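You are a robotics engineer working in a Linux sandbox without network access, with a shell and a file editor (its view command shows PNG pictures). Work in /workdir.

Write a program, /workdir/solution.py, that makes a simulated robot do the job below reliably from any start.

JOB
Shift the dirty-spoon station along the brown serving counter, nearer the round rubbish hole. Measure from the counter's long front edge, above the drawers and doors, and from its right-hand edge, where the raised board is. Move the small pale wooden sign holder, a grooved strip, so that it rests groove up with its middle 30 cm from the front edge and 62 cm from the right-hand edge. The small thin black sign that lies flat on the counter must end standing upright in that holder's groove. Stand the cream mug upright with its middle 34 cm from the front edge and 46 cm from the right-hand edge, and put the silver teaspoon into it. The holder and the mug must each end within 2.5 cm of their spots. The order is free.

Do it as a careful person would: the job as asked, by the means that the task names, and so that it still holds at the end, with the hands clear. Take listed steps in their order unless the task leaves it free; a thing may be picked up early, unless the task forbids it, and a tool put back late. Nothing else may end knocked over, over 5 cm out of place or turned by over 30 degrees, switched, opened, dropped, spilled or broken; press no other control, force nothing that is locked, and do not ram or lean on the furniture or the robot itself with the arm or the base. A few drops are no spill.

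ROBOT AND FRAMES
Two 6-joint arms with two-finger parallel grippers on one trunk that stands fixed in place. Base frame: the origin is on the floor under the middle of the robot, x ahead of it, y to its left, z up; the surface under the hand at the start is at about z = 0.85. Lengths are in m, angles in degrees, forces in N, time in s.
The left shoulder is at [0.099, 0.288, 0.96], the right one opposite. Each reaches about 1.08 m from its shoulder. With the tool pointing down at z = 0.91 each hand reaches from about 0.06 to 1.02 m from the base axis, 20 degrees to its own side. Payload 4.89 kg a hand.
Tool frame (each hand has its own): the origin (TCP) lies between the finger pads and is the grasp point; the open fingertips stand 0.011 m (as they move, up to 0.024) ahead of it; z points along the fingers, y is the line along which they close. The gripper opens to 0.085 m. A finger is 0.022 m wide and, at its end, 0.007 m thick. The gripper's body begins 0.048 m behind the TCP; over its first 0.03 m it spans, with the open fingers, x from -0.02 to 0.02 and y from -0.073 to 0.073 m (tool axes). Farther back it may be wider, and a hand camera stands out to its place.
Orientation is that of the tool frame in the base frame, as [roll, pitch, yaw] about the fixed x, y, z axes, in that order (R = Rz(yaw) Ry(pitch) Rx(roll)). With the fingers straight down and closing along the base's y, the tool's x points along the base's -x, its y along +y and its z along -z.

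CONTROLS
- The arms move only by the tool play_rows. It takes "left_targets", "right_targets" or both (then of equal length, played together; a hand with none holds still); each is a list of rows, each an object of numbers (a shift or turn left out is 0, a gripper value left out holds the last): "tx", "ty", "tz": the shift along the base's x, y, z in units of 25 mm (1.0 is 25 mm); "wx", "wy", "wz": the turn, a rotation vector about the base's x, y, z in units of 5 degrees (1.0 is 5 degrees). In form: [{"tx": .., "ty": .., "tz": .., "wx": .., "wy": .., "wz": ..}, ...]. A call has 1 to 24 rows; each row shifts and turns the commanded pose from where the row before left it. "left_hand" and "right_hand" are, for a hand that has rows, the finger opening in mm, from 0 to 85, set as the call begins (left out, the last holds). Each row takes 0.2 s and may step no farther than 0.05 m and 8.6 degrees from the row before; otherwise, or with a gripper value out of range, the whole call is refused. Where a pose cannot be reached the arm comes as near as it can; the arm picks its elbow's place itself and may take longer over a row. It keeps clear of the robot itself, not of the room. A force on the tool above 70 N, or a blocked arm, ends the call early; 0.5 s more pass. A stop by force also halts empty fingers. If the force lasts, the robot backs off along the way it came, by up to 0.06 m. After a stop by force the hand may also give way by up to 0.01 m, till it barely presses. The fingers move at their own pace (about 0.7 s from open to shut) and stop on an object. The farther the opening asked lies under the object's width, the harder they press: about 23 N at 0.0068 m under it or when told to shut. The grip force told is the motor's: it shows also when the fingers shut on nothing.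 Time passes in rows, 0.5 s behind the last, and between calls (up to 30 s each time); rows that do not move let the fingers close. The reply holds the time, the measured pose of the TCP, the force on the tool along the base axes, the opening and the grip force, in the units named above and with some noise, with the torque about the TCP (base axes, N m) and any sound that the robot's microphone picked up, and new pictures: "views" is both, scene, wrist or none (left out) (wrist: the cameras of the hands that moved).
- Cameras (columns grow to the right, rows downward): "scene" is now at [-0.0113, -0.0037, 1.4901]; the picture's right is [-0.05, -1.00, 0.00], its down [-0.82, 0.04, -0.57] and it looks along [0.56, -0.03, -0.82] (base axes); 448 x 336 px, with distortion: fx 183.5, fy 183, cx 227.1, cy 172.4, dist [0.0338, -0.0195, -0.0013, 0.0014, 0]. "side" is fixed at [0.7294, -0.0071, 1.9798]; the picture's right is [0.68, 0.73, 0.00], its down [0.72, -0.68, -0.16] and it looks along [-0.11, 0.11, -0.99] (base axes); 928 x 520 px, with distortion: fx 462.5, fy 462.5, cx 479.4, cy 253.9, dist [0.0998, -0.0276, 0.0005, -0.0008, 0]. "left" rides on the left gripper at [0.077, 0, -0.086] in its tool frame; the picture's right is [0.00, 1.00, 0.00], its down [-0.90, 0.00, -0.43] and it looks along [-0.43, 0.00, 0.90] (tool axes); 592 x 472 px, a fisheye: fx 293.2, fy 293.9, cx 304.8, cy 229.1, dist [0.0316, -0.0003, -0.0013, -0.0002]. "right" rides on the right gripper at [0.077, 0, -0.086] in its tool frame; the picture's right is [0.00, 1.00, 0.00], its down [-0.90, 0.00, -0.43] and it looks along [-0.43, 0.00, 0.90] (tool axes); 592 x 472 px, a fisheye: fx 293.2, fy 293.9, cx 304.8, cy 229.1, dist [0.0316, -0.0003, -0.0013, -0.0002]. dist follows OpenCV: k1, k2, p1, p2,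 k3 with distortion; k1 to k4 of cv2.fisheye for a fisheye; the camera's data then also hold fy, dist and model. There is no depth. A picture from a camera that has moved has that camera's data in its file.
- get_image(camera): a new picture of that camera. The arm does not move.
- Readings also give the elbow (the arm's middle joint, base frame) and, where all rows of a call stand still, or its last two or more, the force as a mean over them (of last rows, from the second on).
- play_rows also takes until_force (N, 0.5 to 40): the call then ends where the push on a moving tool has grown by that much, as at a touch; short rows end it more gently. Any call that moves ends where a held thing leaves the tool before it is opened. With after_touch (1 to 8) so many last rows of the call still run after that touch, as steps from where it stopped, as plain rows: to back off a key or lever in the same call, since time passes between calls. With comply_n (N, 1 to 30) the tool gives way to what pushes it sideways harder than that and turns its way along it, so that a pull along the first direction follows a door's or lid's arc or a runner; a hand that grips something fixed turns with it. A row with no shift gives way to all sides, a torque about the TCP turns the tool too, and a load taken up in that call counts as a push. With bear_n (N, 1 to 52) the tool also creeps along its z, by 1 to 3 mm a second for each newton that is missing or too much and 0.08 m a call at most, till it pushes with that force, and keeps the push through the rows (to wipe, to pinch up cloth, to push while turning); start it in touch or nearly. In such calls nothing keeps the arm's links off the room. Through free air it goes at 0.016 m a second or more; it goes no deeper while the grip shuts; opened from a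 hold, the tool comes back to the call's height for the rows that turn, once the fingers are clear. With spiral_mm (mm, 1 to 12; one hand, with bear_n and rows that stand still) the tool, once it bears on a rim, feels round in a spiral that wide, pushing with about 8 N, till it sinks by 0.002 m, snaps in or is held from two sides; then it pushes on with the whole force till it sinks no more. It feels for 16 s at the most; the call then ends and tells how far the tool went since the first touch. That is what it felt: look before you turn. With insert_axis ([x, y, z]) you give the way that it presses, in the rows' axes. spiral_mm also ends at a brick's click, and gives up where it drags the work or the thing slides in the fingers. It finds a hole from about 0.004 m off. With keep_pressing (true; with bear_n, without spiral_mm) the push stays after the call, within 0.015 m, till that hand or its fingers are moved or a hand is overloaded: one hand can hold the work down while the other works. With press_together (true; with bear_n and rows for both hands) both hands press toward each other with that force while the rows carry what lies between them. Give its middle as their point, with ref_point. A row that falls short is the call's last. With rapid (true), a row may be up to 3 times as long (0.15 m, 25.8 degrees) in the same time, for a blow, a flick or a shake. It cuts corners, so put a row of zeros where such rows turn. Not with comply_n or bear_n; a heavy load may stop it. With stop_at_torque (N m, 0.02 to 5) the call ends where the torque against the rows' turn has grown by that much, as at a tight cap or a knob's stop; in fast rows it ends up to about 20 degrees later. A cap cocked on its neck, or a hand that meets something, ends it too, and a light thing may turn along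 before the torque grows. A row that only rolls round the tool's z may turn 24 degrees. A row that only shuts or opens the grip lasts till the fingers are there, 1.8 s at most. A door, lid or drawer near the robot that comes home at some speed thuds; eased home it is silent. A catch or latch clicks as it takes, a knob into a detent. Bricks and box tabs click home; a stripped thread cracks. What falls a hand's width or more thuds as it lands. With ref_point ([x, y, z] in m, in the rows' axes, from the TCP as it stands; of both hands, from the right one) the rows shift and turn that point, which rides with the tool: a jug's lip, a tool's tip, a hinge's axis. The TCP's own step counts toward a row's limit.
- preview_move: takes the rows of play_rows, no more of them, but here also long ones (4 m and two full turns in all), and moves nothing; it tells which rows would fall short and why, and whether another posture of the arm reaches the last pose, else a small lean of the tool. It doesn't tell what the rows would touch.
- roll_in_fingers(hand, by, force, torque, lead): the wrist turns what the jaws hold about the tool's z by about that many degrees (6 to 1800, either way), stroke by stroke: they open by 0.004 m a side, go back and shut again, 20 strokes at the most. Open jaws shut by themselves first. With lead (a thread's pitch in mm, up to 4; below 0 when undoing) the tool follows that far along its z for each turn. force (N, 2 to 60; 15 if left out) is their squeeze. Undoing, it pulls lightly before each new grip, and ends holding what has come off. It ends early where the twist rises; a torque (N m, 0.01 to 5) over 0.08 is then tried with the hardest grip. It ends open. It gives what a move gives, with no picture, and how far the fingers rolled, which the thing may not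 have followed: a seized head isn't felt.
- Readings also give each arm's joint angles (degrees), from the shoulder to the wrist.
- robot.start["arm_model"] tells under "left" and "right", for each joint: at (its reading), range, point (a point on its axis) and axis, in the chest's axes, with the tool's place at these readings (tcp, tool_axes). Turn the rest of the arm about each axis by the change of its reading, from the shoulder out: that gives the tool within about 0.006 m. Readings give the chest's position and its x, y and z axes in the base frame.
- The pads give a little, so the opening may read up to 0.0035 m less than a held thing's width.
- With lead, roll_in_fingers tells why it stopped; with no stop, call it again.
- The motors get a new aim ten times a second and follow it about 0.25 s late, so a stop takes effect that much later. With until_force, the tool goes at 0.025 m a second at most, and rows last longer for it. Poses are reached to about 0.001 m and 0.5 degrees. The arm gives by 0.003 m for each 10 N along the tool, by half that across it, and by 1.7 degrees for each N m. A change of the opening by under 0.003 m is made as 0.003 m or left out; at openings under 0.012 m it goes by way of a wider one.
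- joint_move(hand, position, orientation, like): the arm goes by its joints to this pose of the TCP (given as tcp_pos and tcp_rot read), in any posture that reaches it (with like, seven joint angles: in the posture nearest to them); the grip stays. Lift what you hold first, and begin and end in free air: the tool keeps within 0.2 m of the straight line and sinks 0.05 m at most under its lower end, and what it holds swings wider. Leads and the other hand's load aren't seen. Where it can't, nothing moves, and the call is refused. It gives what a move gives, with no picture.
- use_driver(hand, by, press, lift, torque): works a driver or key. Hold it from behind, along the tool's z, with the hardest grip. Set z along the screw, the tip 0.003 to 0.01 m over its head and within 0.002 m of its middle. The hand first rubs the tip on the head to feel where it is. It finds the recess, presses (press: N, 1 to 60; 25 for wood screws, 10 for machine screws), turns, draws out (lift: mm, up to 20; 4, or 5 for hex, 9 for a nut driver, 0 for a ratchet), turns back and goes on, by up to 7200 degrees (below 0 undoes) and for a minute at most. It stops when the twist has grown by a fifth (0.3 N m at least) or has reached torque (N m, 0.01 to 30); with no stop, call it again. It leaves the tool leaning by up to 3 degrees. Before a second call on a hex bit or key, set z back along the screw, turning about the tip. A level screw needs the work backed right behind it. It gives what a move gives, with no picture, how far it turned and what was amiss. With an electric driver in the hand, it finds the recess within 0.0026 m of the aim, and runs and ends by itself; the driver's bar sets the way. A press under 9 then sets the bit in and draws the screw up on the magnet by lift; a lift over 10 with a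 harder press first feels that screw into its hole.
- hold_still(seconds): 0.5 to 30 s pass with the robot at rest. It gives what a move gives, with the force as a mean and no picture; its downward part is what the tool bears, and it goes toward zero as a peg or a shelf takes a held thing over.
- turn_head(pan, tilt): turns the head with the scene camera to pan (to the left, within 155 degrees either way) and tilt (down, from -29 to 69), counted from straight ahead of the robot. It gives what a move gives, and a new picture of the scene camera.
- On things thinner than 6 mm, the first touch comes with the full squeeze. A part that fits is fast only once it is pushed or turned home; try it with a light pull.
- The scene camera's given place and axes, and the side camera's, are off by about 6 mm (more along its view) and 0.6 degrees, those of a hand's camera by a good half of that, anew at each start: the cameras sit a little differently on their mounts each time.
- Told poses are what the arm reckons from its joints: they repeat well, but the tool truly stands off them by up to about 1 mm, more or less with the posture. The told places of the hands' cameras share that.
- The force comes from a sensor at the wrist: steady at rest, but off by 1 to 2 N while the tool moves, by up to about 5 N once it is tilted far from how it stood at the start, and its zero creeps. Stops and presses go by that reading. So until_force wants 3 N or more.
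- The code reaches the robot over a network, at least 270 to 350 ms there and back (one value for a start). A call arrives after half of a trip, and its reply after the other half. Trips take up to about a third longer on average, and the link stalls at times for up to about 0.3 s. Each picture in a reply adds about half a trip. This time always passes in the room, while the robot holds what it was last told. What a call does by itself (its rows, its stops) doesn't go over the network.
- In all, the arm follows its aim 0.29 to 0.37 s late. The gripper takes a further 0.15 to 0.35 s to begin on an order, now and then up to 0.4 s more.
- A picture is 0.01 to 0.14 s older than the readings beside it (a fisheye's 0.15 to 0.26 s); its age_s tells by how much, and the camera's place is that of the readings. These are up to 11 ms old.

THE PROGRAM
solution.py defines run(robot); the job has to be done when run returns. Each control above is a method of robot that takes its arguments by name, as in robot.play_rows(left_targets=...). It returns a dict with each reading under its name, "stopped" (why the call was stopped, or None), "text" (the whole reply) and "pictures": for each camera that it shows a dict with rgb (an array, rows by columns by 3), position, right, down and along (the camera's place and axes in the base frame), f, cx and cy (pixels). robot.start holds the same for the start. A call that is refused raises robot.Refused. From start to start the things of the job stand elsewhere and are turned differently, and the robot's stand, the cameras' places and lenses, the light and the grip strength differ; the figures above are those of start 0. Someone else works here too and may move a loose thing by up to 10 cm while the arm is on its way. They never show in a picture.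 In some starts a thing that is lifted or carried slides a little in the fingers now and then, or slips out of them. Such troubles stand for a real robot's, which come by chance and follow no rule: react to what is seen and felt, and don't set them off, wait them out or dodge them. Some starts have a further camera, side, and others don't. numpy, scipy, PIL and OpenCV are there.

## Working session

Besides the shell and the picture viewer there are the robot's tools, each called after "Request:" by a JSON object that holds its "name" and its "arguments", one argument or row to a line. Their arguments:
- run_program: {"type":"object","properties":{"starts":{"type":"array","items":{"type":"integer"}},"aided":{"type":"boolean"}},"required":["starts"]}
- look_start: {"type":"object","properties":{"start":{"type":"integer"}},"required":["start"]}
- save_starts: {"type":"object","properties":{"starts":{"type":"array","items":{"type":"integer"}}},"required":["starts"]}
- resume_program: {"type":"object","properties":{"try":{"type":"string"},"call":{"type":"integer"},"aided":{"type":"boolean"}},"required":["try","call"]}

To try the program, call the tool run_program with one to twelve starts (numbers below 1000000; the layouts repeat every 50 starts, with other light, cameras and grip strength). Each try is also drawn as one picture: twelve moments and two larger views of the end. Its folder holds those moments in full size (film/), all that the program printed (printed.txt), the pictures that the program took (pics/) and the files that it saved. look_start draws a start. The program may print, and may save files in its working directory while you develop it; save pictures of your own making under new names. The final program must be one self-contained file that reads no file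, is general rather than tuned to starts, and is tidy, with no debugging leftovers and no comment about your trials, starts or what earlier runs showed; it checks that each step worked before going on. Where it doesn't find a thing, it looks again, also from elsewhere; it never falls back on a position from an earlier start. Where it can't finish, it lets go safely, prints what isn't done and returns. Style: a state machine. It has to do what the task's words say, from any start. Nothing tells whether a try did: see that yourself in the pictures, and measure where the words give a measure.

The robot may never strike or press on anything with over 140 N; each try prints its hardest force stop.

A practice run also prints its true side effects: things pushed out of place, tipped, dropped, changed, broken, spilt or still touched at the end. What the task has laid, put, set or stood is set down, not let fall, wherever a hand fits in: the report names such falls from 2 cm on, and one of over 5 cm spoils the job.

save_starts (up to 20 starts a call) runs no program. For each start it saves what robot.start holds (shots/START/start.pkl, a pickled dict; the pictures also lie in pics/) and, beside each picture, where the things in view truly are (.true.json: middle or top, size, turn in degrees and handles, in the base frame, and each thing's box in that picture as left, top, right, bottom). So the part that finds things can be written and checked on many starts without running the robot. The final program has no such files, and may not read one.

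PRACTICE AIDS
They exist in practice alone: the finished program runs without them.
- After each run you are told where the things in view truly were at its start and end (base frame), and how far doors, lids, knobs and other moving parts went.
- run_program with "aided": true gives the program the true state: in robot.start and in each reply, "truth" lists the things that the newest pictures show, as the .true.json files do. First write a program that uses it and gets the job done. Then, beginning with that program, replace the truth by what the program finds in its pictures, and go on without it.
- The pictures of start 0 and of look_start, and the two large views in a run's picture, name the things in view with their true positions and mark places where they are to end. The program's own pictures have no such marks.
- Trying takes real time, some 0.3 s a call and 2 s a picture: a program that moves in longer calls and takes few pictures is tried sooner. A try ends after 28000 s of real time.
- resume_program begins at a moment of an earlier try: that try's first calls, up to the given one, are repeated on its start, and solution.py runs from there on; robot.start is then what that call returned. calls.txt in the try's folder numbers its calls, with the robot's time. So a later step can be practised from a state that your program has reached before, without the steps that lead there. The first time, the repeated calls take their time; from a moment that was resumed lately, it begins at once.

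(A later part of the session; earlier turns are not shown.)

```bash
cd /workdir/dev; cat p3_hand.py
```

```text
# ---------------------------------------------------------------------- arms

class Chain:
    """Kinematics of one arm, built from the model that the robot gives."""

    ELBOW, WRIST = 2, 4
    RESERVE = math.radians(8.0)    # kept at planned poses, so that the way between them stays in reach

    def __init__(self, start, side):
        model = start["arm_model"][side]
        chest = pose(start["chest position"], np.array(start["chest axes"]).T)
        self.live = [i for i, axis in enumerate(model["axis"]) if np.linalg.norm(axis) > 0.5]
        self.rest = np.radians(model["at"])[self.live]
        self.axes = [unit(chest[:3, :3] @ model["axis"][i]) for i in self.live]
        self.points = placed(chest, model["point"])[self.live]
        self.tool = chest @ pose(model["tcp"], Rotation.from_matrix(np.array(model["tool_axes"]).T).as_matrix())
        limits = np.array(model["range"], float)[self.live] + [3.0, -3.0]
        limits[self.ELBOW] = 9.0, 156.0     # neither stretched out nor folded against the robot
        limits[self.WRIST] = 10.0, 165.0    # away from the wrist's singular postures
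        self.low, self.high = np.radians(limits).T

    def forward(self, joints):
        """The tool's pose, and the axis and a point of each joint."""
        spin, shift, axes, points = np.eye(3), np.zeros(3), [], []
        for axis, point, angle in zip(self.axes, self.points, joints - self.rest):
            axes.append(spin @ axis)
            points.append(spin @ point + shift)
            spin = spin @ cv2.Rodrigues(axis * angle)[0]
            shift = points[-1] - spin @ point
        return pose(shift, spin) @ self.tool, np.array(axes), np.array(points)

    def solve(self, goal, joints):
        for _ in range(15):
            tool, axes, points = self.forward(joints)
            error = np.r_[goal[:3, 3] - tool[:3, 3], cv2.Rodrigues(goal[:3, :3] @ tool[:3, :3].T)[0].ravel()]
            if np.abs(error).max() < 5e-4:
                return joints
            jacobian = np.vstack([np.cross(axes, tool[:3, 3] - points).T, axes.T])
            change = np.linalg.solve(jacobian.T @ jacobian + 1e-5 * np.eye(6), jacobian.T @ error)
            joints = joints + change * min(1.0, 0.4 / np.abs(change).max())
        return None

    def follow(self, joints, goals, reserve=0.0):
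        """Joint angles after straight moves through the goals, or None if they cannot be made."""
        low, high = np.minimum(self.low + reserve, joints - 0.01), np.maximum(self.high, joints + 0.01)
        for goal in interpolate(self.forward(joints)[0], goals, 0.06, 15.0):
            joints = self.solve(goal, joints)
            if joints is None or np.any(joints < low) or np.any(joints > high):
                return None
        return joints

    def posture(self, goal):
        """Joint angles for a pose in the arm's usual posture, or None if it is out of reach."""
        joints = self.rest.copy()
        swing = bearing(goal[:3, 3] - self.points[0]) - bearing(self.tool[:3, 3] - self.points[0])
        joints[0] += math.radians(swing) * self.axes[0][2]
        tool, axes, _ = self.forward(joints)
        joints[-1] += np.radians(step_between(tool, goal)[1]) @ axes[-1]
        for waypoint in interpolate(self.forward(joints)[0], [goal], 0.15, 30.0):
            joints = self.solve(waypoint, joints)
            if joints is None:
                return None
        joints[-1] = wrapped(joints[-1], 2 * math.pi)
        return joints if np.all((self.low + self.RESERVE < joints) & (joints < self.high)) else None


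class Hand:
    """One arm with its gripper and camera."""

    ROWS_PER_CALL = 24
    # Balls around the fingers, the knuckles, the body and the camera: x, y, z, radius.
    BALLS = np.array([[0, 0.018, 0.012, 0.012], [0, -0.018, 0.012, 0.012],
                      [0, 0.03, -0.02, 0.018], [0, -0.03, -0.02, 0.018],
                      [0, 0.048, -0.055, 0.024], [0, -0.048, -0.055, 0.024],
                      [0, 0, -0.095, 0.042], [0, 0, -0.16, 0.045], [*CAMERA_AT, 0.028]])

    def __init__(self, robot, side):
        self.robot, self.side = robot, side
        self.chain = Chain(robot.start, side)
        self.shoulder = self.chain.points[0]
        self.mount = None    # correction of the camera's told pose, once it is measured
        self.load = None
        self.last_view = None
        self.note(robot.start)

    def note(self, reply):
        axes = Rotation.from_euler("xyz", reply[self.side + "_tcp_rot"], degrees=True).as_matrix()
        self.pose = pose(reply[self.side + "_tcp_pos"], axes)
        self.joints = np.radians(reply[self.side + "_joint angles"])[self.chain.live]
        self.gap = reply[self.side + "_finger_gap"]
        return reply

    def view(self):
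        reply = self.robot.get_image(camera=self.side)
        self.last_view = View(reply["pictures"][self.side], self.mount, self.pose, self.gap)
        return self.last_view

    def holds(self, thing):
        return self.load == thing and self.gap > 0.001

    def home_bearing(self, point):
        """The bearing `back` at which the wrist is unturned over a point."""
        outward = point - self.shoulder
        offset = math.degrees(math.asin(min(1.0, 0.13 / apart(point, self.shoulder))))
        return bearing(-outward) + math.copysign(offset, self.shoulder[1])

    def reaches(self, first, *others):
        joints = self.chain.posture(first)
        return joints is not None and self.chain.follow(joints, others, Chain.RESERVE) is not None

    def rows(self, poses):
        rows = []
        for before, after in zip([self.pose, *poses], poses):
            shift, spin = step_between(before, after)
            rows.append(dict(zip(("tx", "ty", "tz", "wx", "wy", "wz"), [*map(float, shift / 0.025), *map(float, spin / 5)])))
        return rows

    def previews_well(self, goals):
        reply = self.robot.preview_move(**{self.side + "_targets": self.rows(goals)})
        return "fall short" not in reply["text"]

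    def play(self, rows, **options):
        reply = self.note(self.robot.play_rows(**{self.side + "_targets": rows}, **options))
        if self.load and not self.holds(self.load):
            raise Trouble(f"the {self.load} has left the fingers")
        return reply["stopped"]

    def move(self, *goals, step=0.04, angle=8.0, **options):
        """Go straight through the goals; raises Trouble unless the hand arrives."""
        stopped = self.run_through(goals, step, angle, options)
        shift, spin = step_between(self.pose, goals[-1])
        if stopped or np.linalg.norm(shift) > 0.008 or np.linalg.norm(spin) > 2.5:
            raise Trouble(f"the {self.side} hand did not arrive: {stopped or 'it fell short'}")

    def feel(self, *goals, step=0.002, angle=1.0, force=4.0):
        """Go slowly through the goals until something is touched; tells whether it was."""
        stopped = self.run_through(goals, step, angle, {"until_force": force})
        if stopped and "force" not in stopped:
            raise Trouble(f"the {self.side} hand was stopped: {stopped}")
        return bool(stopped)

    def run_through(self, goals, step, angle, options):
        poses = interpolate(self.pose, goals, step, angle)
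        rows = self.rows(poses)
        for first in range(0, len(rows), self.ROWS_PER_CALL):
            part = rows[first:first + self.ROWS_PER_CALL]
            stopped = self.play(part, **options)
            if stopped:
                return stopped
            if np.linalg.norm(step_between(self.pose, poses[first + len(part) - 1])[0]) > 0.015:
                return "it left its path"
        return None

    def shift(self, offset, step=0.015):
        self.move(shifted(self.pose, offset), step=step)

    def open(self, gap):
        self.load = None
        if abs(self.gap - gap) > 0.003:
            self.play([{}] * 4, **{self.side + "_hand": gap * 1000})

    def take(self, thing, thinnest, thickest):
        """Shut the fingers, and check by their gap that they hold the thing."""
        self.play([{}] * 6, **{self.side + "_hand": 0})
        if not thinnest < self.gap < thickest:
            gap = self.gap
            self.open(gap + 0.02)
            raise Trouble(f"the fingers shut to {gap * 1000:.0f} mm, which is not the {thing}")
        self.load = thing

    def lifted(self, frame, level):
        """The pose shifted up until all of the hand is above a level."""
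        lowest = np.min(placed(frame, self.BALLS[:, :3])[:, 2] - self.BALLS[:, 3])
        return shifted(frame, max(0.0, level - lowest) * UP)

    def raised(self, frame, level):
        """The lifted pose, drawn in toward the shoulder if it is out of reach."""
        lifted, inward = self.lifted(frame, level), heading(bearing(self.shoulder - frame[:3, 3]))
        nearer = (shifted(lifted, pull * inward) for pull in (0.0, 0.02, 0.04, 0.07, -0.03))
        return next((option for option in nearer if self.reaches(option)), lifted)

    def route(self, goal, level):
        """Poses that lead to a goal by way of the free air above a level, or None."""
        up, over = self.raised(self.pose, level), self.raised(goal, level)
        middle = (up[:3, 3] + over[:3, 3]) / 2
        outward = unit((middle - self.shoulder) * [1, 1, 0])
        middle += outward * (np.clip(apart(middle, self.shoulder), 0.45, 0.78) - apart(middle, self.shoulder))
        unturned = tool_pose(middle, self.home_bearing(middle))
        halfway = [self.raised(interpolate(end, [unturned], 1.0, 100.0)[0], level) for end in (up, over)]
        routes = [[up, over, goal], [up, unturned, over, goal], [up, halfway[0], unturned, halfway[1], over, goal]]
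        for route in routes:
            if self.chain.follow(self.joints, route) is not None and self.previews_well(route):
                return route
        return None

    def travel(self, goal, level):
        route = self.route(goal, level)
        if route is None:
            raise Trouble(f"the {self.side} hand has no way to its next pose")
        self.move(*route)

    def clearance(self, frame, posts):
        """Least distance between the hand at a pose and upright posts (centre, radius, top)."""
        centres, radii = placed(frame, self.BALLS[:, :3]), self.BALLS[:, 3]
        least = math.inf
        for at, radius, top in posts:
            beside = np.maximum(np.linalg.norm((centres - at)[:, :2], axis=1) - radius, 0.0)
            above = np.maximum(centres[:, 2] - top, 0.0)
            least = min(least, np.min(np.hypot(beside, above) - radii))
        return least
```

```bash
cd /workdir/dev; sed -n 1,420p p4_job.py
```

```text
# ------------------------------------------------------------------- the job

Carry = namedtuple("Carry", "hand grasp release target")
Scoop = namedtuple("Scoop", "hand from_right side")


class Job:
    """The state machine.  Each state is a method that returns the next state."""

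    ATTEMPTS = 7
    AIR = 0.135            # above this height over the counter the hands move freely
    LIFT = 0.028           # height at which things are carried
    OVERHANG = 0.027       # of the sign's crest over the front edge
    SCOOP_PITCH = 35.0     # of the fingers, below level, when they take the sign
    SCOOP_GAP = 0.040
    SIGN_BITE = 0.025      # how far the pads reach onto the sign
    SIGN_LEAN = 5.0        # the sign enters the groove with one corner first
    SPOON_BITE = 0.027     # of the grasp, from the end of the handle
    SPOON_LEAN = 65.0      # of the hand when it lets go of the spoon
    # The middle of the held sign's lower edge, and the tip of the held spoon's bowl, in the tool frame.
    FOOT = np.array([0.0, 0.0, TIP + SIGN_HEIGHT - SIGN_BITE])
    BOWL = np.array([SPOON_LENGTH - SPOON_BITE, 0.0, TIP - 0.004])

    def __init__(self, robot):
        self.robot = robot
        self.hands = [Hand(robot, "right"), Hand(robot, "left")]
        self.hand = None
        self.counter, self.top = None, NOMINAL_TOP
        self.seen = {}             # latest place of each thing that rests on the counter
        self.doubted = {}          # places that a close view did not bear out
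        self.spoon_lean = None     # bearing of the spoon's handle while it is in the mug
        self.spoon_source = None   # tool pose just over where the held spoon lay
        self.sign_stands = False
        self.sign_seated = False
        self.face_up = False       # of the sign, as it lies
        self.scoop = None
        self.undone = [MUG, SPOON, HOLDER, SIGN]
        self.attempts, self.troubles = Counter(), Counter()

    def run(self):
        after_trouble = {self.find_counter: self.find_counter, self.measure_edges: self.find_counter,
                         self.take_stock: self.check_mug,
                         self.check_mug: self.check_mug, self.move_mug: self.check_mug,
                         self.check_spoon: self.check_mug, self.take_spoon: self.check_spoon,
                         self.put_spoon: self.check_mug,
                         self.check_holder: self.check_holder, self.move_holder: self.check_holder,
                         self.slide_sign: self.check_holder, self.take_sign: self.check_sign,
                         self.stand_sign: self.check_holder, self.pull_sign: self.check_holder,
                         self.finish: None}
        state = self.find_counter
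        while state is not None:
            try:
                state = state()
            except (Trouble, self.robot.Refused) as trouble:
                print(f"{state.__name__}: {trouble}")
                self.troubles[state] += 1
                self.recover()
                state = after_trouble[state] if self.troubles[state] <= self.ATTEMPTS else self.finish
        for thing in self.undone:
            print(f"Not done: the {thing} is not {GOALS[thing]}.")
        if not self.undone:
            print("Done: the mug and the holder are on their spots, with the spoon and the sign in them.")

    # ---- states that look

    def find_counter(self):
        """Find the counter with the head camera; after a failure, with the arms out of its way."""
        failures = sum(self.troubles.values())
        pictures = self.robot.start["pictures"]
        if failures:
            for hand in self.hands:
                self.stand_aside(hand)
            self.hand = None
            pictures = self.robot.turn_head(pan=20.0 * (failures // 2) * (-1) ** failures, tilt=45.0)["pictures"]
        self.counter = rough_counter(View(pictures["scene"]), self.top)
        return self.measure_edges

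    def measure_edges(self):
        """Measure the counter's front and right-hand edges with a hand camera."""
        views = [self.look_at(self.counter.point(0.1, from_right), 0.33, self.counter.yaw + 180.0)
                 for from_right in (0.9, 0.6, 0.27)]
        self.counter = measure_counter(views, self.counter)
        return self.take_stock

    def take_stock(self):
        """Go along the counter until all four things have been seen."""
        for point in self.sweep():
            view = self.look_at(point, 0.36)
            for thing in set(LOOKS) - set(self.seen):
                self.sight(thing, view, point, 0.22)
            if len(self.seen) == len(LOOKS):
                break
        return self.check_mug

    def check_mug(self):
        last = self.seen.get(MUG)
        mug = self.locate(MUG)
        if self.spoon_lean is not None and last is not None and apart(mug.at, last.at) < 0.01:
            self.seen[MUG] = Place(mug.at, last.yaw)    # the spoon's handle could be taken for the mug's
        return self.judge(MUG, self.on_spot(MUG), self.move_mug, self.check_spoon)

    def check_spoon(self):
        self.spoon_lean = None
        for swing in () if SPOON in self.seen else (0.0, 35.0, -35.0):
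            plainness, lean = spoon_in_mug(self.look_over(MUG, self.seen[MUG].at, swing), self.seen[MUG])
            if plainness > 0.5:
                self.spoon_lean = lean
                break
        return self.judge(SPOON, self.spoon_lean is not None, self.take_spoon, self.check_holder)

    def check_holder(self):
        """The holder is measured bare; once the sign is in it, the sign shows whether it has stayed."""
        if self.sign_stands:
            self.inspect_groove()
        if not self.sign_stands:
            self.locate(HOLDER)
            if SIGN not in self.seen:
                self.inspect_groove()
        remedy = self.pull_sign if self.sign_stands else self.move_holder
        return self.judge(HOLDER, self.on_spot(HOLDER), remedy, self.check_sign)

    def check_sign(self):
        remedy = self.pull_sign if self.sign_stands else self.slide_sign
        return self.judge(SIGN, self.sign_stands and self.sign_seated, remedy, self.finish)

    def judge(self, thing, is_done, remedy, onward):
        """Record what a check found, and choose between mending it and going on."""
        self.undone = [other for other in self.undone if other != thing] + ([] if is_done else [thing])
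        self.attempts[thing] += not is_done
        return onward if is_done or self.attempts[thing] > self.ATTEMPTS else remedy

    # ---- states that handle things

    def move_mug(self):
        self.carry(MUG, self.mug_grasps, opening=0.036, gaps=(0.002, 0.014), hover=0.045, lift=self.LIFT)
        return self.check_mug

    def move_holder(self):
        self.carry(HOLDER, self.holder_grasps, opening=0.048, gaps=(0.020, 0.028), hover=0.035, lift=self.LIFT / 2)
        return self.check_holder

    def take_spoon(self):
        """Pinch the spoon's handle, with the bowl on the camera's side."""
        spoon = self.locate(SPOON)
        point = spoon.at - (SPOON_LENGTH / 2 - self.SPOON_BITE) * heading(spoon.yaw)
        for hand, lean, skew in product(self.hands, (0.0, 10.0), (0.0, 5.0, -5.0, 10.0, -10.0)):
            grasp = tool_pose(point, spoon.yaw + skew, lean, (0.011 * np.sign(lean), 0, TIP))
            if self.fits(hand, shifted(grasp, 0.06 * UP), grasp) and self.spoon_bearing(hand) is not None:
                break
        else:
            raise Trouble("no hand can get at the spoon")
        self.use(hand)
        self.approach(SPOON, shifted(grasp, 0.004 * UP), opening=0.030, hover=0.018)
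        if not hand.feel(shifted(grasp, -0.006 * UP)):
            raise Trouble("the fingertips found no counter beside the spoon")
        hand.shift(0.0006 * UP)
        self.confirm(SPOON)
        hand.take(SPOON, 0.002, 0.016)
        del self.seen[SPOON]
        self.spoon_source = shifted(hand.pose, self.LIFT * UP)
        hand.move(self.spoon_source, step=0.01)
        return self.put_spoon

    def put_spoon(self):
        """Carry the spoon low to the mug, then lower it in bowl first and let go."""
        hand, mug = self.hand, self.seen[MUG]
        back = self.spoon_bearing(hand)
        beside = mug.at + 0.15 * heading(back)
        beside[2] = hand.pose[2, 3]
        self.carry_low(tool_pose(beside, back), [(self.BOWL * part, 0.015) for part in (0.0, 0.5, 1.0)])
        hand.move(hand.raised(hand.pose, mug.at[2] + 0.11), step=0.025)
        hand.move(tool_pose(mug.at + 0.05 * heading(back) + 0.115 * UP, back, 35.0, self.BOWL), step=0.025, angle=6.0)
        self.confirm(MUG)
        inside = self.spoon_inside(back)
        hand.move(shifted(inside, 0.095 * UP), step=0.02, angle=6.0)
        if hand.feel(inside, step=0.005, force=3.5) and hand.pose[2, 3] > inside[2, 3] + 0.025:
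            raise Trouble("the spoon met the mug's rim")
        self.confirm(MUG, from_beside=True)
        hand.open(0.026)
        self.spoon_lean = back + 180.0
        hand.shift(0.05 * UP + 0.035 * heading(back))
        return self.check_mug

    def slide_sign(self):
        """Slide the flat sign, held by its crest and foot, until the crest overhangs the front edge."""
        sign = self.locate(SIGN)
        self.face_up = shows_text(self.hand.last_view, sign)
        self.scoop = self.plan_scoop(sign)
        self.use(self.scoop.hand)
        target = self.sign_at_edge(self.scoop.from_right)
        for _ in range(5):
            off_edge, aside = np.abs(np.subtract(self.counter.measure(sign.at), self.counter.measure(target.at)))
            if off_edge < 0.004 and aside < 0.012 and abs(wrapped(sign.yaw - target.yaw)) < 5.0:
                return self.take_sign
            self.slide(sign, target)
            sign = self.sight(SIGN, self.hand.view(), self.seen[SIGN].at, 0.05) or self.locate(SIGN)
        raise Trouble("the sign does not follow the fingers")

    def take_sign(self):
        """Get one finger under the overhang, tip the sign up with it, and shut on its faces."""
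        hand = self.hand
        above, before, under, *tipping = self.scoop_poses(self.seen[SIGN], self.scoop.side)
        hand.open(self.SCOOP_GAP)
        hand.travel(above, self.top + 0.06)
        hand.move(before, step=0.015)
        self.confirm(SIGN)
        if hand.feel(under, step=0.004, force=6.0) or hand.feel(*tipping, step=0.005, force=6.0):
            raise Trouble("a finger met the counter under the sign")
        hand.take(SIGN, 0.001, 0.006)
        del self.seen[SIGN]
        *inward, upright = self.lifting_poses(hand.pose)
        hand.move(*inward, step=0.01)
        hand.move(upright, step=0.02, angle=5.0)
        for about in (90.0, -90.0) if self.face_up else ():
            turning = [upright @ lying(np.zeros(3), about * part) for part in (1, 2)]
            if hand.chain.follow(hand.joints, turning, Chain.RESERVE) is not None:
                hand.move(*turning, angle=6.0)    # so that its text faces the front
                break
        return self.stand_sign

    def stand_sign(self):
        """Lower the sign into the groove, telling by the depth of the touch whether it is in."""
        hand, corner = self.hand, self.FOOT + [SIGN_WIDTH / 2, 0.0, 0.0]
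        for offsets in ((0.0, 0.0006, -0.0006), (0.0, 0.0012, -0.0012), (0.0003, -0.0003, 0.0018, -0.0018)):
            holder = self.sight_groove()
            beside = tool_pose(placed(hand.pose, self.FOOT), self.groove_bearing(holder), self.SIGN_LEAN, self.FOOT)
            if not hand.feel(beside, shifted(beside, -(self.LIFT + 0.015) * UP)):
                raise Trouble("the sign found no counter under it")
            sag = placed(hand.pose, corner)[2] - self.top
            hand.shift(0.026 * UP, step=0.01)
            holder = self.sight_groove()
            back = self.groove_bearing(holder)
            for offset in offsets:
                end = holder.at + SIGN_WIDTH / 2 * heading(back) + offset * heading(back + 90.0) + sag * UP
                over = tool_pose(end + (HOLDER_HEIGHT + 0.003) * UP, back, self.SIGN_LEAN, corner)
                hand.move(shifted(over, 0.009 * UP), step=0.01)
                touched = hand.feel(over)
                if not touched:
                    hand.move(over)    # takes out what the last move left of its error
                    touched = hand.feel(shifted(over, -0.018 * UP), step=0.001)
                depth = end[2] + HOLDER_HEIGHT - placed(hand.pose, corner)[2]
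                if touched and 0.007 < depth < 0.0145:
                    hand.feel(tool_pose(placed(hand.pose, corner), back, 0.0, corner), step=0.001, angle=0.5)
                    hand.open(0.024)
                    self.sign_stands = True
                    hand.shift(0.045 * UP, step=0.01)
                    return self.check_mug
                hand.shift((max(depth, 0.0) + 0.014) * UP, step=0.005)
                if abs(depth) > 0.003:
                    break
        raise Trouble("the sign does not enter the groove")

    def pull_sign(self):
        """Lift the sign out of a holder that is off its spot or that it sits badly in, and lay it down."""
        hand, holder = self.scoop.hand, self.seen[HOLDER]
        self.use(hand)
        back = self.counter.yaw + 90.0 * self.scoop.side
        grasp = tool_pose(holder.at + GROOVE_FLOOR * UP, back + wrapped(holder.yaw - back, 180.0), 0.0, self.FOOT)
        hand.open(self.SCOOP_GAP)
        hand.travel(shifted(grasp, 0.045 * UP), self.top + self.AIR)
        if hand.feel(grasp, step=0.004):
            raise Trouble("the fingers met something on their way around the sign")
        hand.take(SIGN, 0.001, 0.006)
        self.sign_stands = False
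        hand.shift((self.LIFT - GROOVE_FLOOR) * UP, step=0.005)
        self.lay_sign()
        return self.check_holder

    def finish(self):
        if self.hand is not None:
            self.hand.move(self.hand.raised(self.hand.pose, self.top + 0.18))
        return None

    # ---- getting out of trouble

    def recover(self):
        """Set down whatever the working hand holds, and lift the hand clear."""
        for step in (self.set_down, self.let_go, self.back_off) if self.hand is not None else ():
            try:
                step()
            except (Trouble, self.robot.Refused) as trouble:
                print(f"{step.__name__}: {trouble}")

    def set_down(self):
        hand = self.hand
        if hand.holds(SIGN):
            self.lay_sign()
        elif hand.holds(SPOON):
            hand.travel(self.spoon_source, self.top + 0.2)

    def let_go(self):
        hand = self.hand
        if hand.load:
            self.seen[hand.load] = Place(np.array([*hand.pose[:2, 3], self.top]), 0.0)
            if hand.holds(hand.load):
                hand.feel(shifted(hand.pose, -0.2 * UP), step=0.003)
                hand.open(max(hand.gap + 0.012, 0.024))

    def back_off(self):
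        hand = self.hand
        hand.load = None
        if hand.pose[2, 3] < self.top + 0.11:
            hand.shift(-0.035 * hand.pose[:3, 2])
        hand.move(hand.raised(hand.pose, self.top + self.AIR), step=0.02)

    # ---- looking

    def variant(self):
        """0, 1 or -1, changing with each trouble, so that a second try is not the same as the first."""
        return (0, 1, -1)[sum(self.troubles.values()) % 3]

    def stand_aside(self, hand):
        aside = hand.shoulder + 0.38 * heading(math.copysign(70.0, hand.shoulder[1]))
        aside[2] = self.top + 0.38
        hand.travel(tool_pose(aside, hand.home_bearing(aside)), self.top + 0.25)

    def use(self, hand):
        """Make a hand the working one: the other waits aside, and its camera is measured once."""
        if hand is not self.hand:
            self.stand_aside(next(other for other in self.hands if other is not hand))
            self.hand = hand
        if hand.mount is None:
            self.measure_camera(hand)

    def measure_camera(self, hand):
        """Measure how the hand's camera sits, and the counter's height, from several views of the wood."""
        from_right = np.clip(self.counter.measure(hand.shoulder)[1], 0.5, 0.8) + 0.06 * self.variant()
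        patch = self.counter.point(0.17, from_right)
        views = []
        for swing, distance, lean in ((0, 0.34, 0), (-70, 0.25, 0), (0, 0.25, 25), (70, 0.25, 0)):
            goal = tool_pose(patch, hand.home_bearing(patch) + swing, lean, CAMERA_AT + distance * SIGHT)
            if hand.reaches(goal):
                hand.travel(goal, self.top + self.AIR)
                views.append(hand.view())
        hand.mount, self.top = measure_mount(views, patch)
        self.counter.corner[2] = self.top

    def look_at(self, point, distance, back=None, swing=0.0, lean=0.0):
        """A view of a point from a hand's camera, as nearly in the way asked as reach allows.

        The camera gets farther out when the wrist is turned, or tilted toward the shoulder.
        """
        hands = sorted(self.hands, key=lambda hand: hand is not self.hand)
        for tilts, hand in product(((0.0, 12.0), (24.0, 36.0)), hands):
            home = hand.home_bearing(point)
            sides = [home + swing, home + 110.0, home - 110.0] if back is None else [back, back + wrapped(home - back) / 2]
            for side, tilt in product(sides, tilts):
                upright = tool_pose(np.zeros(3), side, lean, CAMERA_AT + distance * SIGHT)
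                goal = hand.lifted(pose(point, turn(heading(home + 90.0), tilt)) @ upright, self.top + self.AIR)
                if hand.reaches(goal):
                    self.use(hand)
                    route = hand.route(goal, self.top + self.AIR)
                    if route is not None:
                        hand.move(*route)
                        return hand.view()
        raise Trouble("no hand's camera can be brought over the place to look at")

    def look_over(self, thing, at, swing):
        """A close view of a thing from above."""
        point, distance = (at + MUG_HEIGHT * UP, 0.2) if thing == MUG else (at, 0.27)
        return self.look_at(point, distance, swing=swing)

    def sweep(self):
        """Points from which the free strip of the counter can be overlooked."""
        return [self.counter.point(0.23, from_right) for from_right in (0.42, 0.68, 0.94, 1.15)]

    def sight(self, thing, view, centre, radius):
        place = find(thing, view, self.counter, centre, radius)
        if place is not None:
            self.seen[thing] = place
        return place

    def locate(self, thing):
        """Find a thing: where it was last seen, then all along the counter, from several sides."""
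        last, swing = self.seen.pop(thing, None), 30.0 * self.variant()
        hints = [] if last is None else [(last.at, True, turned) for turned in (swing, 30.0 - 2 * swing)]
        hints += [(point, False, turned) for turned in (swing, swing - 35.0) for point in self.sweep()]
        for point, close, turned in hints:
            view = self.look_over(thing, point, turned) if close else self.look_at(point, 0.36, swing=turned)
            place = find(thing, view, self.counter, point, 0.16 if close else 0.28)
            if place is not None and not (close and apart(place.at, point) < 0.03):
                place = find(thing, self.look_over(thing, place.at, turned), self.counter, place.at, 0.12)
            if place is not None:
                self.seen[thing] = place
                return place
        raise Trouble(f"the {thing} is nowhere to be seen")

    def confirm(self, thing, from_beside=False):
        """Check from where the hand is that a thing has not been moved since it was located.

        A doubt that a second look from above has already cleared is not raised again.
        """
        place, view = self.seen[thing], self.hand.view()
        if mug_ahead(view, place) if from_beside else still_there(thing, view, self.counter, place):
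            return
        doubted, self.doubted[thing] = self.doubted.get(thing), place
        if doubted is None or apart(doubted.at, place.at) > 0.004:
            raise Trouble(f"the {thing} is no longer where it was seen")

    def inspect_groove(self):
        """Look at the holder from the front, for a sign that stands in it."""
        holder = self.seen[HOLDER]
        fit = sign_in_holder(self.look_at(holder.at, 0.26, self.facing(holder), lean=25.0), holder)
        self.sign_stands, self.sign_seated = fit > 0.25, fit > 0.58

    def on_spot(self, thing):
        return apart(middle_of(thing, self.seen[thing]), self.counter.point(*SPOTS[thing])) < SPOT_TOLERANCE[thing]

    def facing(self, holder):
        """Bearing of the holder's long side that is turned to the front edge."""
        outward = self.counter.yaw + 180.0
        return outward + wrapped(holder.yaw + 90.0 - outward, 180.0)

    # ---- keeping clear

    def posts(self, without=None):
        """Upright posts (centre, radius, top) that enclose the mug and the holder."""
        posts, top = [], self.top
        if MUG in self.seen and without != MUG:
            at, yaw = self.seen[MUG]
```

```bash
cd /workdir/dev; sed -n 420,670p p4_job.py; cat rec.py
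```

```text
            at, yaw = self.seen[MUG]
            posts += [(at, MUG_RADIUS, top + MUG_HEIGHT), (at + 0.058 * heading(yaw), 0.014, top + 0.08)]
            if self.spoon_lean is not None:
                posts.append((at + 0.05 * heading(self.spoon_lean), 0.018, top + 0.125))
        if HOLDER in self.seen and without != HOLDER:
            at, yaw = self.seen[HOLDER]
            height = GROOVE_FLOOR + SIGN_HEIGHT if self.sign_stands else HOLDER_HEIGHT
            posts += [(at + x * heading(yaw), 0.014, top + height) for x in np.linspace(-0.04, 0.04, 5)]
        return posts

    def fits(self, hand, *poses, without=None):
        """Whether a hand can pass through the poses, clear of the other things."""
        posts = self.posts(without)
        return all(hand.clearance(frame, posts) > 0.003 for frame in poses) and hand.reaches(*poses)

    def carry_low(self, goal, load):
        """Carry a load, given as discs (tool-frame centre, radius), low along the free front of the counter."""
        hand, posts = self.hand, self.posts(self.hand.load)
        middle = (hand.pose[:3, 3] + goal[:3, 3]) / 2
        swerves = (0.0,) if apart(hand.pose[:3, 3], goal[:3, 3]) < 0.06 else ()
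        depth = self.counter.measure(middle)[0]
        swerves += tuple(lane - depth for lane in (min(depth, 0.29), 0.2, 0.13))
        routes = []
        for swerve, about in product(swerves, (0.0, 180.0)):
            spin = step_between(hand.pose, goal)[1]
            axes = turn(UP, about) @ cv2.Rodrigues(np.radians(spin) / 2)[0] @ hand.pose[:3, :3]
            route = [pose(middle + swerve * self.counter.inward, axes), goal]
            if hand.chain.follow(hand.joints, route) is None:
                continue
            room = 0.015
            for frame in interpolate(hand.pose, route, 0.015, 10.0)[1:]:
                room = min(room, hand.clearance(frame, posts))
                for (point, size), (at, radius, top) in product(load, posts):
                    if top > self.top + self.LIFT - 0.006:
                        room = min(room, apart(placed(frame, point), at) - size - radius)
            routes.append((-room, len(routes), route))
        for lack, _, route in sorted(routes):
            if lack < 0.0 and hand.previews_well(route):
                return hand.move(*route, step=0.02, angle=5.0)
        hand.move(hand.raised(hand.pose, self.top + 0.2), step=0.02)
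        hand.travel(goal, self.top + 0.2)

    # ---- the mug and the holder

    def approach(self, thing, grasp, opening, hover):
        """Bring the open fingers around a thing, checking at the last moment that it is still there."""
        self.hand.open(opening)
        self.hand.travel(shifted(grasp, hover * UP), self.top + self.AIR)
        self.confirm(thing)
        if self.hand.feel(grasp, step=0.004):
            raise Trouble(f"the fingers met something on their way around the {thing}")

    def carry(self, thing, grasps, opening, gaps, hover, lift):
        hand, grasp, release, target = self.plan_carry(thing, grasps)
        self.use(hand)
        self.approach(thing, grasp, opening, hover)
        hand.take(thing, *gaps)
        centre = placed(np.linalg.inv(hand.pose), self.seen[thing].at)
        hand.shift(lift * UP, step=0.007)
        self.seen[thing] = target
        self.carry_low(shifted(release, lift * UP), [(centre, 0.06 if thing == MUG else 0.05)])
        if not hand.feel(shifted(release, -0.012 * UP)):
            raise Trouble(f"the {thing} found no counter under it")
        hand.open(opening)
        hand.shift(0.05 * UP)

    def plan_carry(self, thing, grasps):
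        """The most upright grasp that takes a thing to its spot, or else part of the way there."""
        place, spot = self.seen[thing], self.counter.point(*SPOTS[thing])
        from_right = (self.counter.measure(place.at)[1] + SPOTS[thing][1]) / 2
        stops = [self.counter.point(from_front, from_right + aside)
                 for from_front, aside in product((0.31, 0.25), (0.0, 0.06, -0.06))]
        stops = [stop for stop in stops if apart(stop, spot) < apart(place.at, spot) - 0.1
                 and all(apart(stop, other.at) > 0.12 for name, other in self.seen.items() if name != thing)]
        for target, hand, lean in product([spot, *stops], self.hands, (0.0, 12.0, 22.0)):
            fitting = {}
            for _, grasp, release, yaw in sorted(grasps(hand, place, target, lean), key=lambda option: option[0]):
                for frame in (release, grasp):
                    if frame.tobytes() not in fitting:
                        fitting[frame.tobytes()] = self.fits(hand, shifted(frame, 0.055 * UP), frame, without=thing)
                    if not fitting[frame.tobytes()]:
                        break
                else:
                    shift = target - middle_of(thing, Place(target, yaw))
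                    return Carry(hand, grasp, shifted(release, shift), Place(target + shift, yaw))
        raise Trouble(f"no hand can take the {thing} toward its spot")

    def mug_grasps(self, hand, mug, target, lean):
        """Grasps of the rim, away from the handle and the spoon: (cost, grasp, release, new yaw)."""
        def at_rim(centre, back, side):
            rim = centre + side * (MUG_RADIUS - MUG_WALL / 2) * heading(back + 90.0) + (MUG_HEIGHT - 0.013) * UP
            return tool_pose(rim, back, lean, (0.012 * math.sin(math.radians(lean)), 0.0, 0.008))

        swings = np.arange(-105.0, 106.0, 15.0)
        for side, first in product((1, -1), swings):
            back = hand.home_bearing(mug.at) + first
            azimuth = back + side * 90.0
            if abs(wrapped(azimuth - mug.yaw)) < 55.0:
                continue
            if self.spoon_lean is not None and abs(wrapped(azimuth - self.spoon_lean)) < 85.0:
                continue
            grasp = at_rim(mug.at, back, side)
            for second in swings:
                new_back = hand.home_bearing(target) + second
                yaw = mug.yaw + new_back - back
                handle_astray = abs(wrapped(yaw - (self.counter.yaw - 120.0)))
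                cost = handle_astray + 0.5 * (abs(first) + abs(second))
                yield cost + (500.0 if handle_astray > 75.0 else 0.0), grasp, at_rim(target, new_back, side), yaw

    def holder_grasps(self, hand, holder, target, lean):
        """Grasps across the holder that leave it along the front edge: (cost, grasp, release, new yaw)."""
        held = (0.011 * np.sign(lean), 0.0, TIP)
        for back, new_back in product(holder.yaw + np.array([0.0, 180.0]), self.counter.yaw + np.array([90.0, -90.0])):
            cost = abs(wrapped(back - hand.home_bearing(holder.at))) + abs(wrapped(new_back - back))
            grasp, release = (tool_pose(at + 0.003 * UP + held[0] * heading(side), side, lean, held)
                              for at, side in ((holder.at, back), (target, new_back)))
            yield cost, grasp, release, new_back

    # ---- the spoon

    def spoon_inside(self, back):
        """Tool pose that holds the spoon's bowl just over the mug's floor."""
        tip = self.seen[MUG].at + 0.017 * heading(back) + (MUG_FLOOR + 0.005) * UP
        return tool_pose(tip, back, self.SPOON_LEAN, self.BOWL)

    def spoon_bearing(self, hand):
        """The side from which a hand can lower the spoon into the mug, or None."""
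        posts = self.posts()[1:]
        for room, swing in product((0.02, 0.004), (0.0, -15.0, 15.0, -30.0, 30.0, -45.0, 45.0)):
            back = hand.home_bearing(self.seen[MUG].at) + swing
            inside = self.spoon_inside(back)
            if hand.clearance(inside, posts) > room and hand.reaches(shifted(inside, 0.095 * UP), inside):
                return back
        return None

    # ---- the sign

    def sign_at_edge(self, from_right):
        return Place(self.counter.point(SIGN_HEIGHT / 2 - self.OVERHANG, from_right), self.counter.yaw + 180.0)

    def slide(self, sign, target):
        """Slide the sign to a place at the front edge, turning it well inside the counter."""
        hand, change = self.hand, wrapped(target.yaw - sign.yaw)
        from_front, from_right = self.counter.measure(sign.at)
        lane = self.counter.point(np.clip(from_front, 0.075, 0.15), from_right)
        for part, flip in product((1.0, 0.5), (90.0, -90.0)):
            yaw = sign.yaw + part * change
            stops = [sign, Place(lane, sign.yaw), Place(lane, (sign.yaw + yaw) / 2), Place(lane, yaw)]
            if part == 1.0:
                stops += [Place(target.at + 0.06 * self.counter.inward, yaw), target]
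            stroke = [tool_pose(at, turned + flip, 0.0, (0, 0, OPEN_TIP)) for at, turned in stops]
            if self.fits(hand, shifted(stroke[0], 0.06 * UP), *stroke):
                break
        else:
            raise Trouble("the hand cannot get at the sign")
        self.approach(SIGN, shifted(stroke[0], 0.006 * UP), opening=0.085, hover=0.012)
        if not hand.feel(shifted(stroke[0], -0.006 * UP)):
            raise Trouble("the fingertips found no counter beside the sign")
        self.confirm(SIGN)
        hand.shift(0.001 * UP)
        hand.take(SIGN, SIGN_HEIGHT - 0.006, SIGN_HEIGHT + 0.003)
        height = (hand.pose[2, 3] + 0.0015 - stroke[0][2, 3]) * UP
        self.seen[SIGN] = stops[-1]
        hand.move(*(shifted(frame, height) for frame in stroke), step=0.012, angle=5.0)
        hand.open(0.085)
        hand.move(shifted(hand.pose, 0.02 * UP), shifted(hand.pose, 0.11 * UP), step=0.025)

    def scoop_poses(self, sign, side):
        """Tool poses that take the lower finger down to, under and up with the sign's crest."""
        inward, pitch = -heading(sign.yaw), math.radians(self.SCOOP_PITCH)
        ahead = inward * math.cos(pitch) - UP * math.sin(pitch)
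        normal = inward * math.sin(pitch) + UP * math.cos(pitch)
        across = side * np.cross(UP, inward)
        crest = sign.at - SIGN_HEIGHT / 2 * inward
        touching = pose(crest + (self.SIGN_BITE - TIP + 0.001) * ahead + self.SCOOP_GAP / 2 * normal,
                        np.column_stack([across, np.cross(ahead, across), ahead]))
        # Shutting the fingers lifts the crest by the last half of their gap.
        rise = pitch - (self.SCOOP_GAP - SIGN_THICKNESS) / 2 / SIGN_HEIGHT + 0.015
        tipping = [shifted(touching, SIGN_HEIGHT * ((1 - math.cos(angle)) * inward + math.sin(angle) * UP))
                   for angle in np.linspace(0.0, rise, 4)]
        return [shifted(touching, 0.05 * UP - 0.032 * inward), shifted(touching, -0.004 * UP - 0.032 * inward),
                shifted(touching, -0.004 * UP), *tipping]

    def plan_scoop(self, sign):
        """The hand, and the nearest place along the front edge, at which the sign can be taken."""
        now = self.counter.measure(sign.at)[1]
        places = [now, *sorted(np.arange(0.3, self.counter.length - 0.07, 0.02), key=lambda v: abs(v - now))]
        holder = self.seen[HOLDER]
        for hand, from_right, side in product(self.hands, places, (1, -1)):
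            if from_right > self.counter.length - 0.06:
                continue
            back = self.counter.yaw + side * 90.0
            over_groove = tool_pose(holder.at + 0.035 * UP, back, 0.0, self.FOOT)
            if hand.reaches(*self.scoop_poses(self.sign_at_edge(from_right), side)) and hand.reaches(over_groove):
                return Scoop(hand, from_right, side)
        raise Trouble("no hand can take the sign at the front edge")

    def lifting_poses(self, gripped):
        """Tool poses that bring the gripped sign in from the edge, and last stand it upright."""
        clear = shifted(gripped, 0.015 * UP + 0.05 * self.counter.inward)
        foot = placed(clear, self.FOOT) + 0.02 * self.counter.inward + 0.01 * UP
        return [shifted(gripped, 0.008 * UP), clear, tool_pose(foot, bearing(gripped[:3, 0]), 0.0, self.FOOT)]

    def carry_sign(self, goal):
        self.carry_low(goal, [(self.FOOT + [x, 0.0, 0.0], 0.012) for x in (-0.04, 0.0, 0.04)])

    def lay_sign(self):
        """Lay the held sign back over the front edge, the way it was taken."""
        hand, sign = self.hand, self.sign_at_edge(self.scoop.from_right)
        *scooping, gripped = self.scoop_poses(sign, self.scoop.side)
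        *inward, upright = self.lifting_poses(gripped)
        hand.shift(max(0.0, self.top + self.LIFT - placed(hand.pose, self.FOOT)[2]) * UP, step=0.005)
        self.carry_sign(upright)
        hand.move(*inward[::-1], step=0.015, angle=5.0)
        hand.feel(gripped)
        hand.open(self.SCOOP_GAP)
        self.seen[SIGN] = sign
        hand.move(*scooping[::-1], step=0.008)

    def groove_bearing(self, holder):
        back = bearing(self.hand.pose[:3, 0])
        return back + wrapped(holder.yaw - back, 180.0)

    def sight_groove(self):
        """Hold the sign just in front of the holder, and measure the holder from there."""
        hand = self.hand
        for _ in range(3):
            last = self.seen[HOLDER]
            front = last.at + 0.032 * heading(self.facing(last)) + self.LIFT * UP
            goal = tool_pose(front, self.groove_bearing(last), 0.0, self.FOOT)
            if apart(goal[:3, 3], hand.pose[:3, 3]) > 0.05:
                self.carry_sign(goal)
            else:
                hand.move(goal, step=0.015)
            holder = self.sight(HOLDER, hand.view(), last.at, 0.15)
            if holder is None or not (self.on_spot(HOLDER) or self.attempts[HOLDER] > self.ATTEMPTS):
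                break
            if apart(holder.at, last.at) < 0.006 and abs(wrapped(holder.yaw - last.yaw, 180.0)) < 4.0:
                return holder
        raise Trouble("the holder is not where the sign was taken")


def run(robot):
    Job(robot).run()

# ---- practice recorder
import pickle as _pk, sys as _sys, traceback as _tb
PEEK=None
class _Rec:
    def __init__(s,robot):
        s.r=robot; s.start=robot.start; s.Refused=robot.Refused; s.truth={}; s.pics=[]; s.last=dict(robot.start); s.log=open('log.txt','w'); s.n=0; s.job=None
        s.note(robot.start,'start')
    def where(s):
        f=_sys._getframe(2); names=[]
        while f is not None:
            n=f.f_code.co_name
            if n=='run': break
            if n not in('play','run_through','view','call','note','<lambda>','previews_well'): names.append(n)
            f=f.f_back
        return '.'.join(names[::-1])
    def note(s,rep,tag):
        s.last.update(rep); fresh={}
        for t in rep.get('truth') or []: fresh[t['name']]=t
        s.truth.update(fresh)
        for cam,p in (rep.get('pictures') or {}).items():
            q=dict(p); q['png']=cv2.imencode('.png',q.pop('rgb'))[1]; q.update(cam=cam,tag=tag,truth={k:v for k,v in s.truth.items() if 'sachet' not in k and 'dough' not in k},fresh=list(fresh),t=s.last['t'],n=s.n)
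            if cam in('left','right'):
                q['tool']=pose(s.last[cam+'_tcp_pos'],Rotation.from_euler('xyz',s.last[cam+'_tcp_rot'],degrees=True).as_matrix()); q['gap']=s.last[cam+'_finger_gap']
                if s.job: q['mount']=[h.mount for h in s.job.hands if h.side==cam][0]; q['seen']={k:tuple(v) for k,v in s.job.seen.items() if v is not None}; q['load']=s.job.hand.load if s.job.hand else None
            s.pics.append(q)
            s.log.write('      pic %d %s '%(len(s.pics)-1,cam)+' '.join('%s%s y%s t%s'%(k.split()[-1],v['centre'],v['yaw'],v['tilt']) for k,v in fresh.items() if k in('dirty spoon mug','teaspoon','sign holder','dirty spoons sign'))+'\n')
    def __getattr__(s,name):
        def call(**kw):
            rep=getattr(s.r,name)(**kw); tag=s.where(); s.n+=1
            side='left' if 'left_targets' in kw else 'right'
            if name=='play_rows':
                s.log.write('%d %.1f %s %s n%d %s pos%s F%s gap%s q%s %s\n'%(s.n,rep['t'],tag,side[0],len(kw[side+'_targets']),{k:v for k,v in kw.items() if 'targets' not in k} or '',rep[side+'_tcp_pos'],rep[side+'_force'],rep[side+'_finger_gap'],[round(a) for a in rep[side+'_joint angles']],(rep['stopped'] or '')[:150]))
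            elif name=='preview_move':
                if 'fall short' in rep['text']: s.log.write('%d %s PREVIEW %s\n'%(s.n,tag,rep['text'][:200]))
            else: s.log.write('%d %s %s\n'%(s.n,tag,name))
            if name!='preview_move': s.note(rep,tag)
            if PEEK and name=='play_rows' and s.job.hand and s.job.hand.load==PEEK: s.note(s.r.get_image(camera=side),tag+'.peek')
            s.log.flush(); return rep
        return call
_print=print
def print(*a):
    _print(*a); REC.log.write('>>> '+' '.join(map(str,a))+'\n')
def run(robot):
    global REC
    REC=_Rec(robot)
    try:
        REC.job=Job(REC); REC.job.run()
        c=REC.job.counter
        if c is not None: print('counter',c.corner.round(4),round(c.yaw,2),round(c.length,3))
    finally: _pk.dump(REC.pics,open('pics.pkl','wb'))
```

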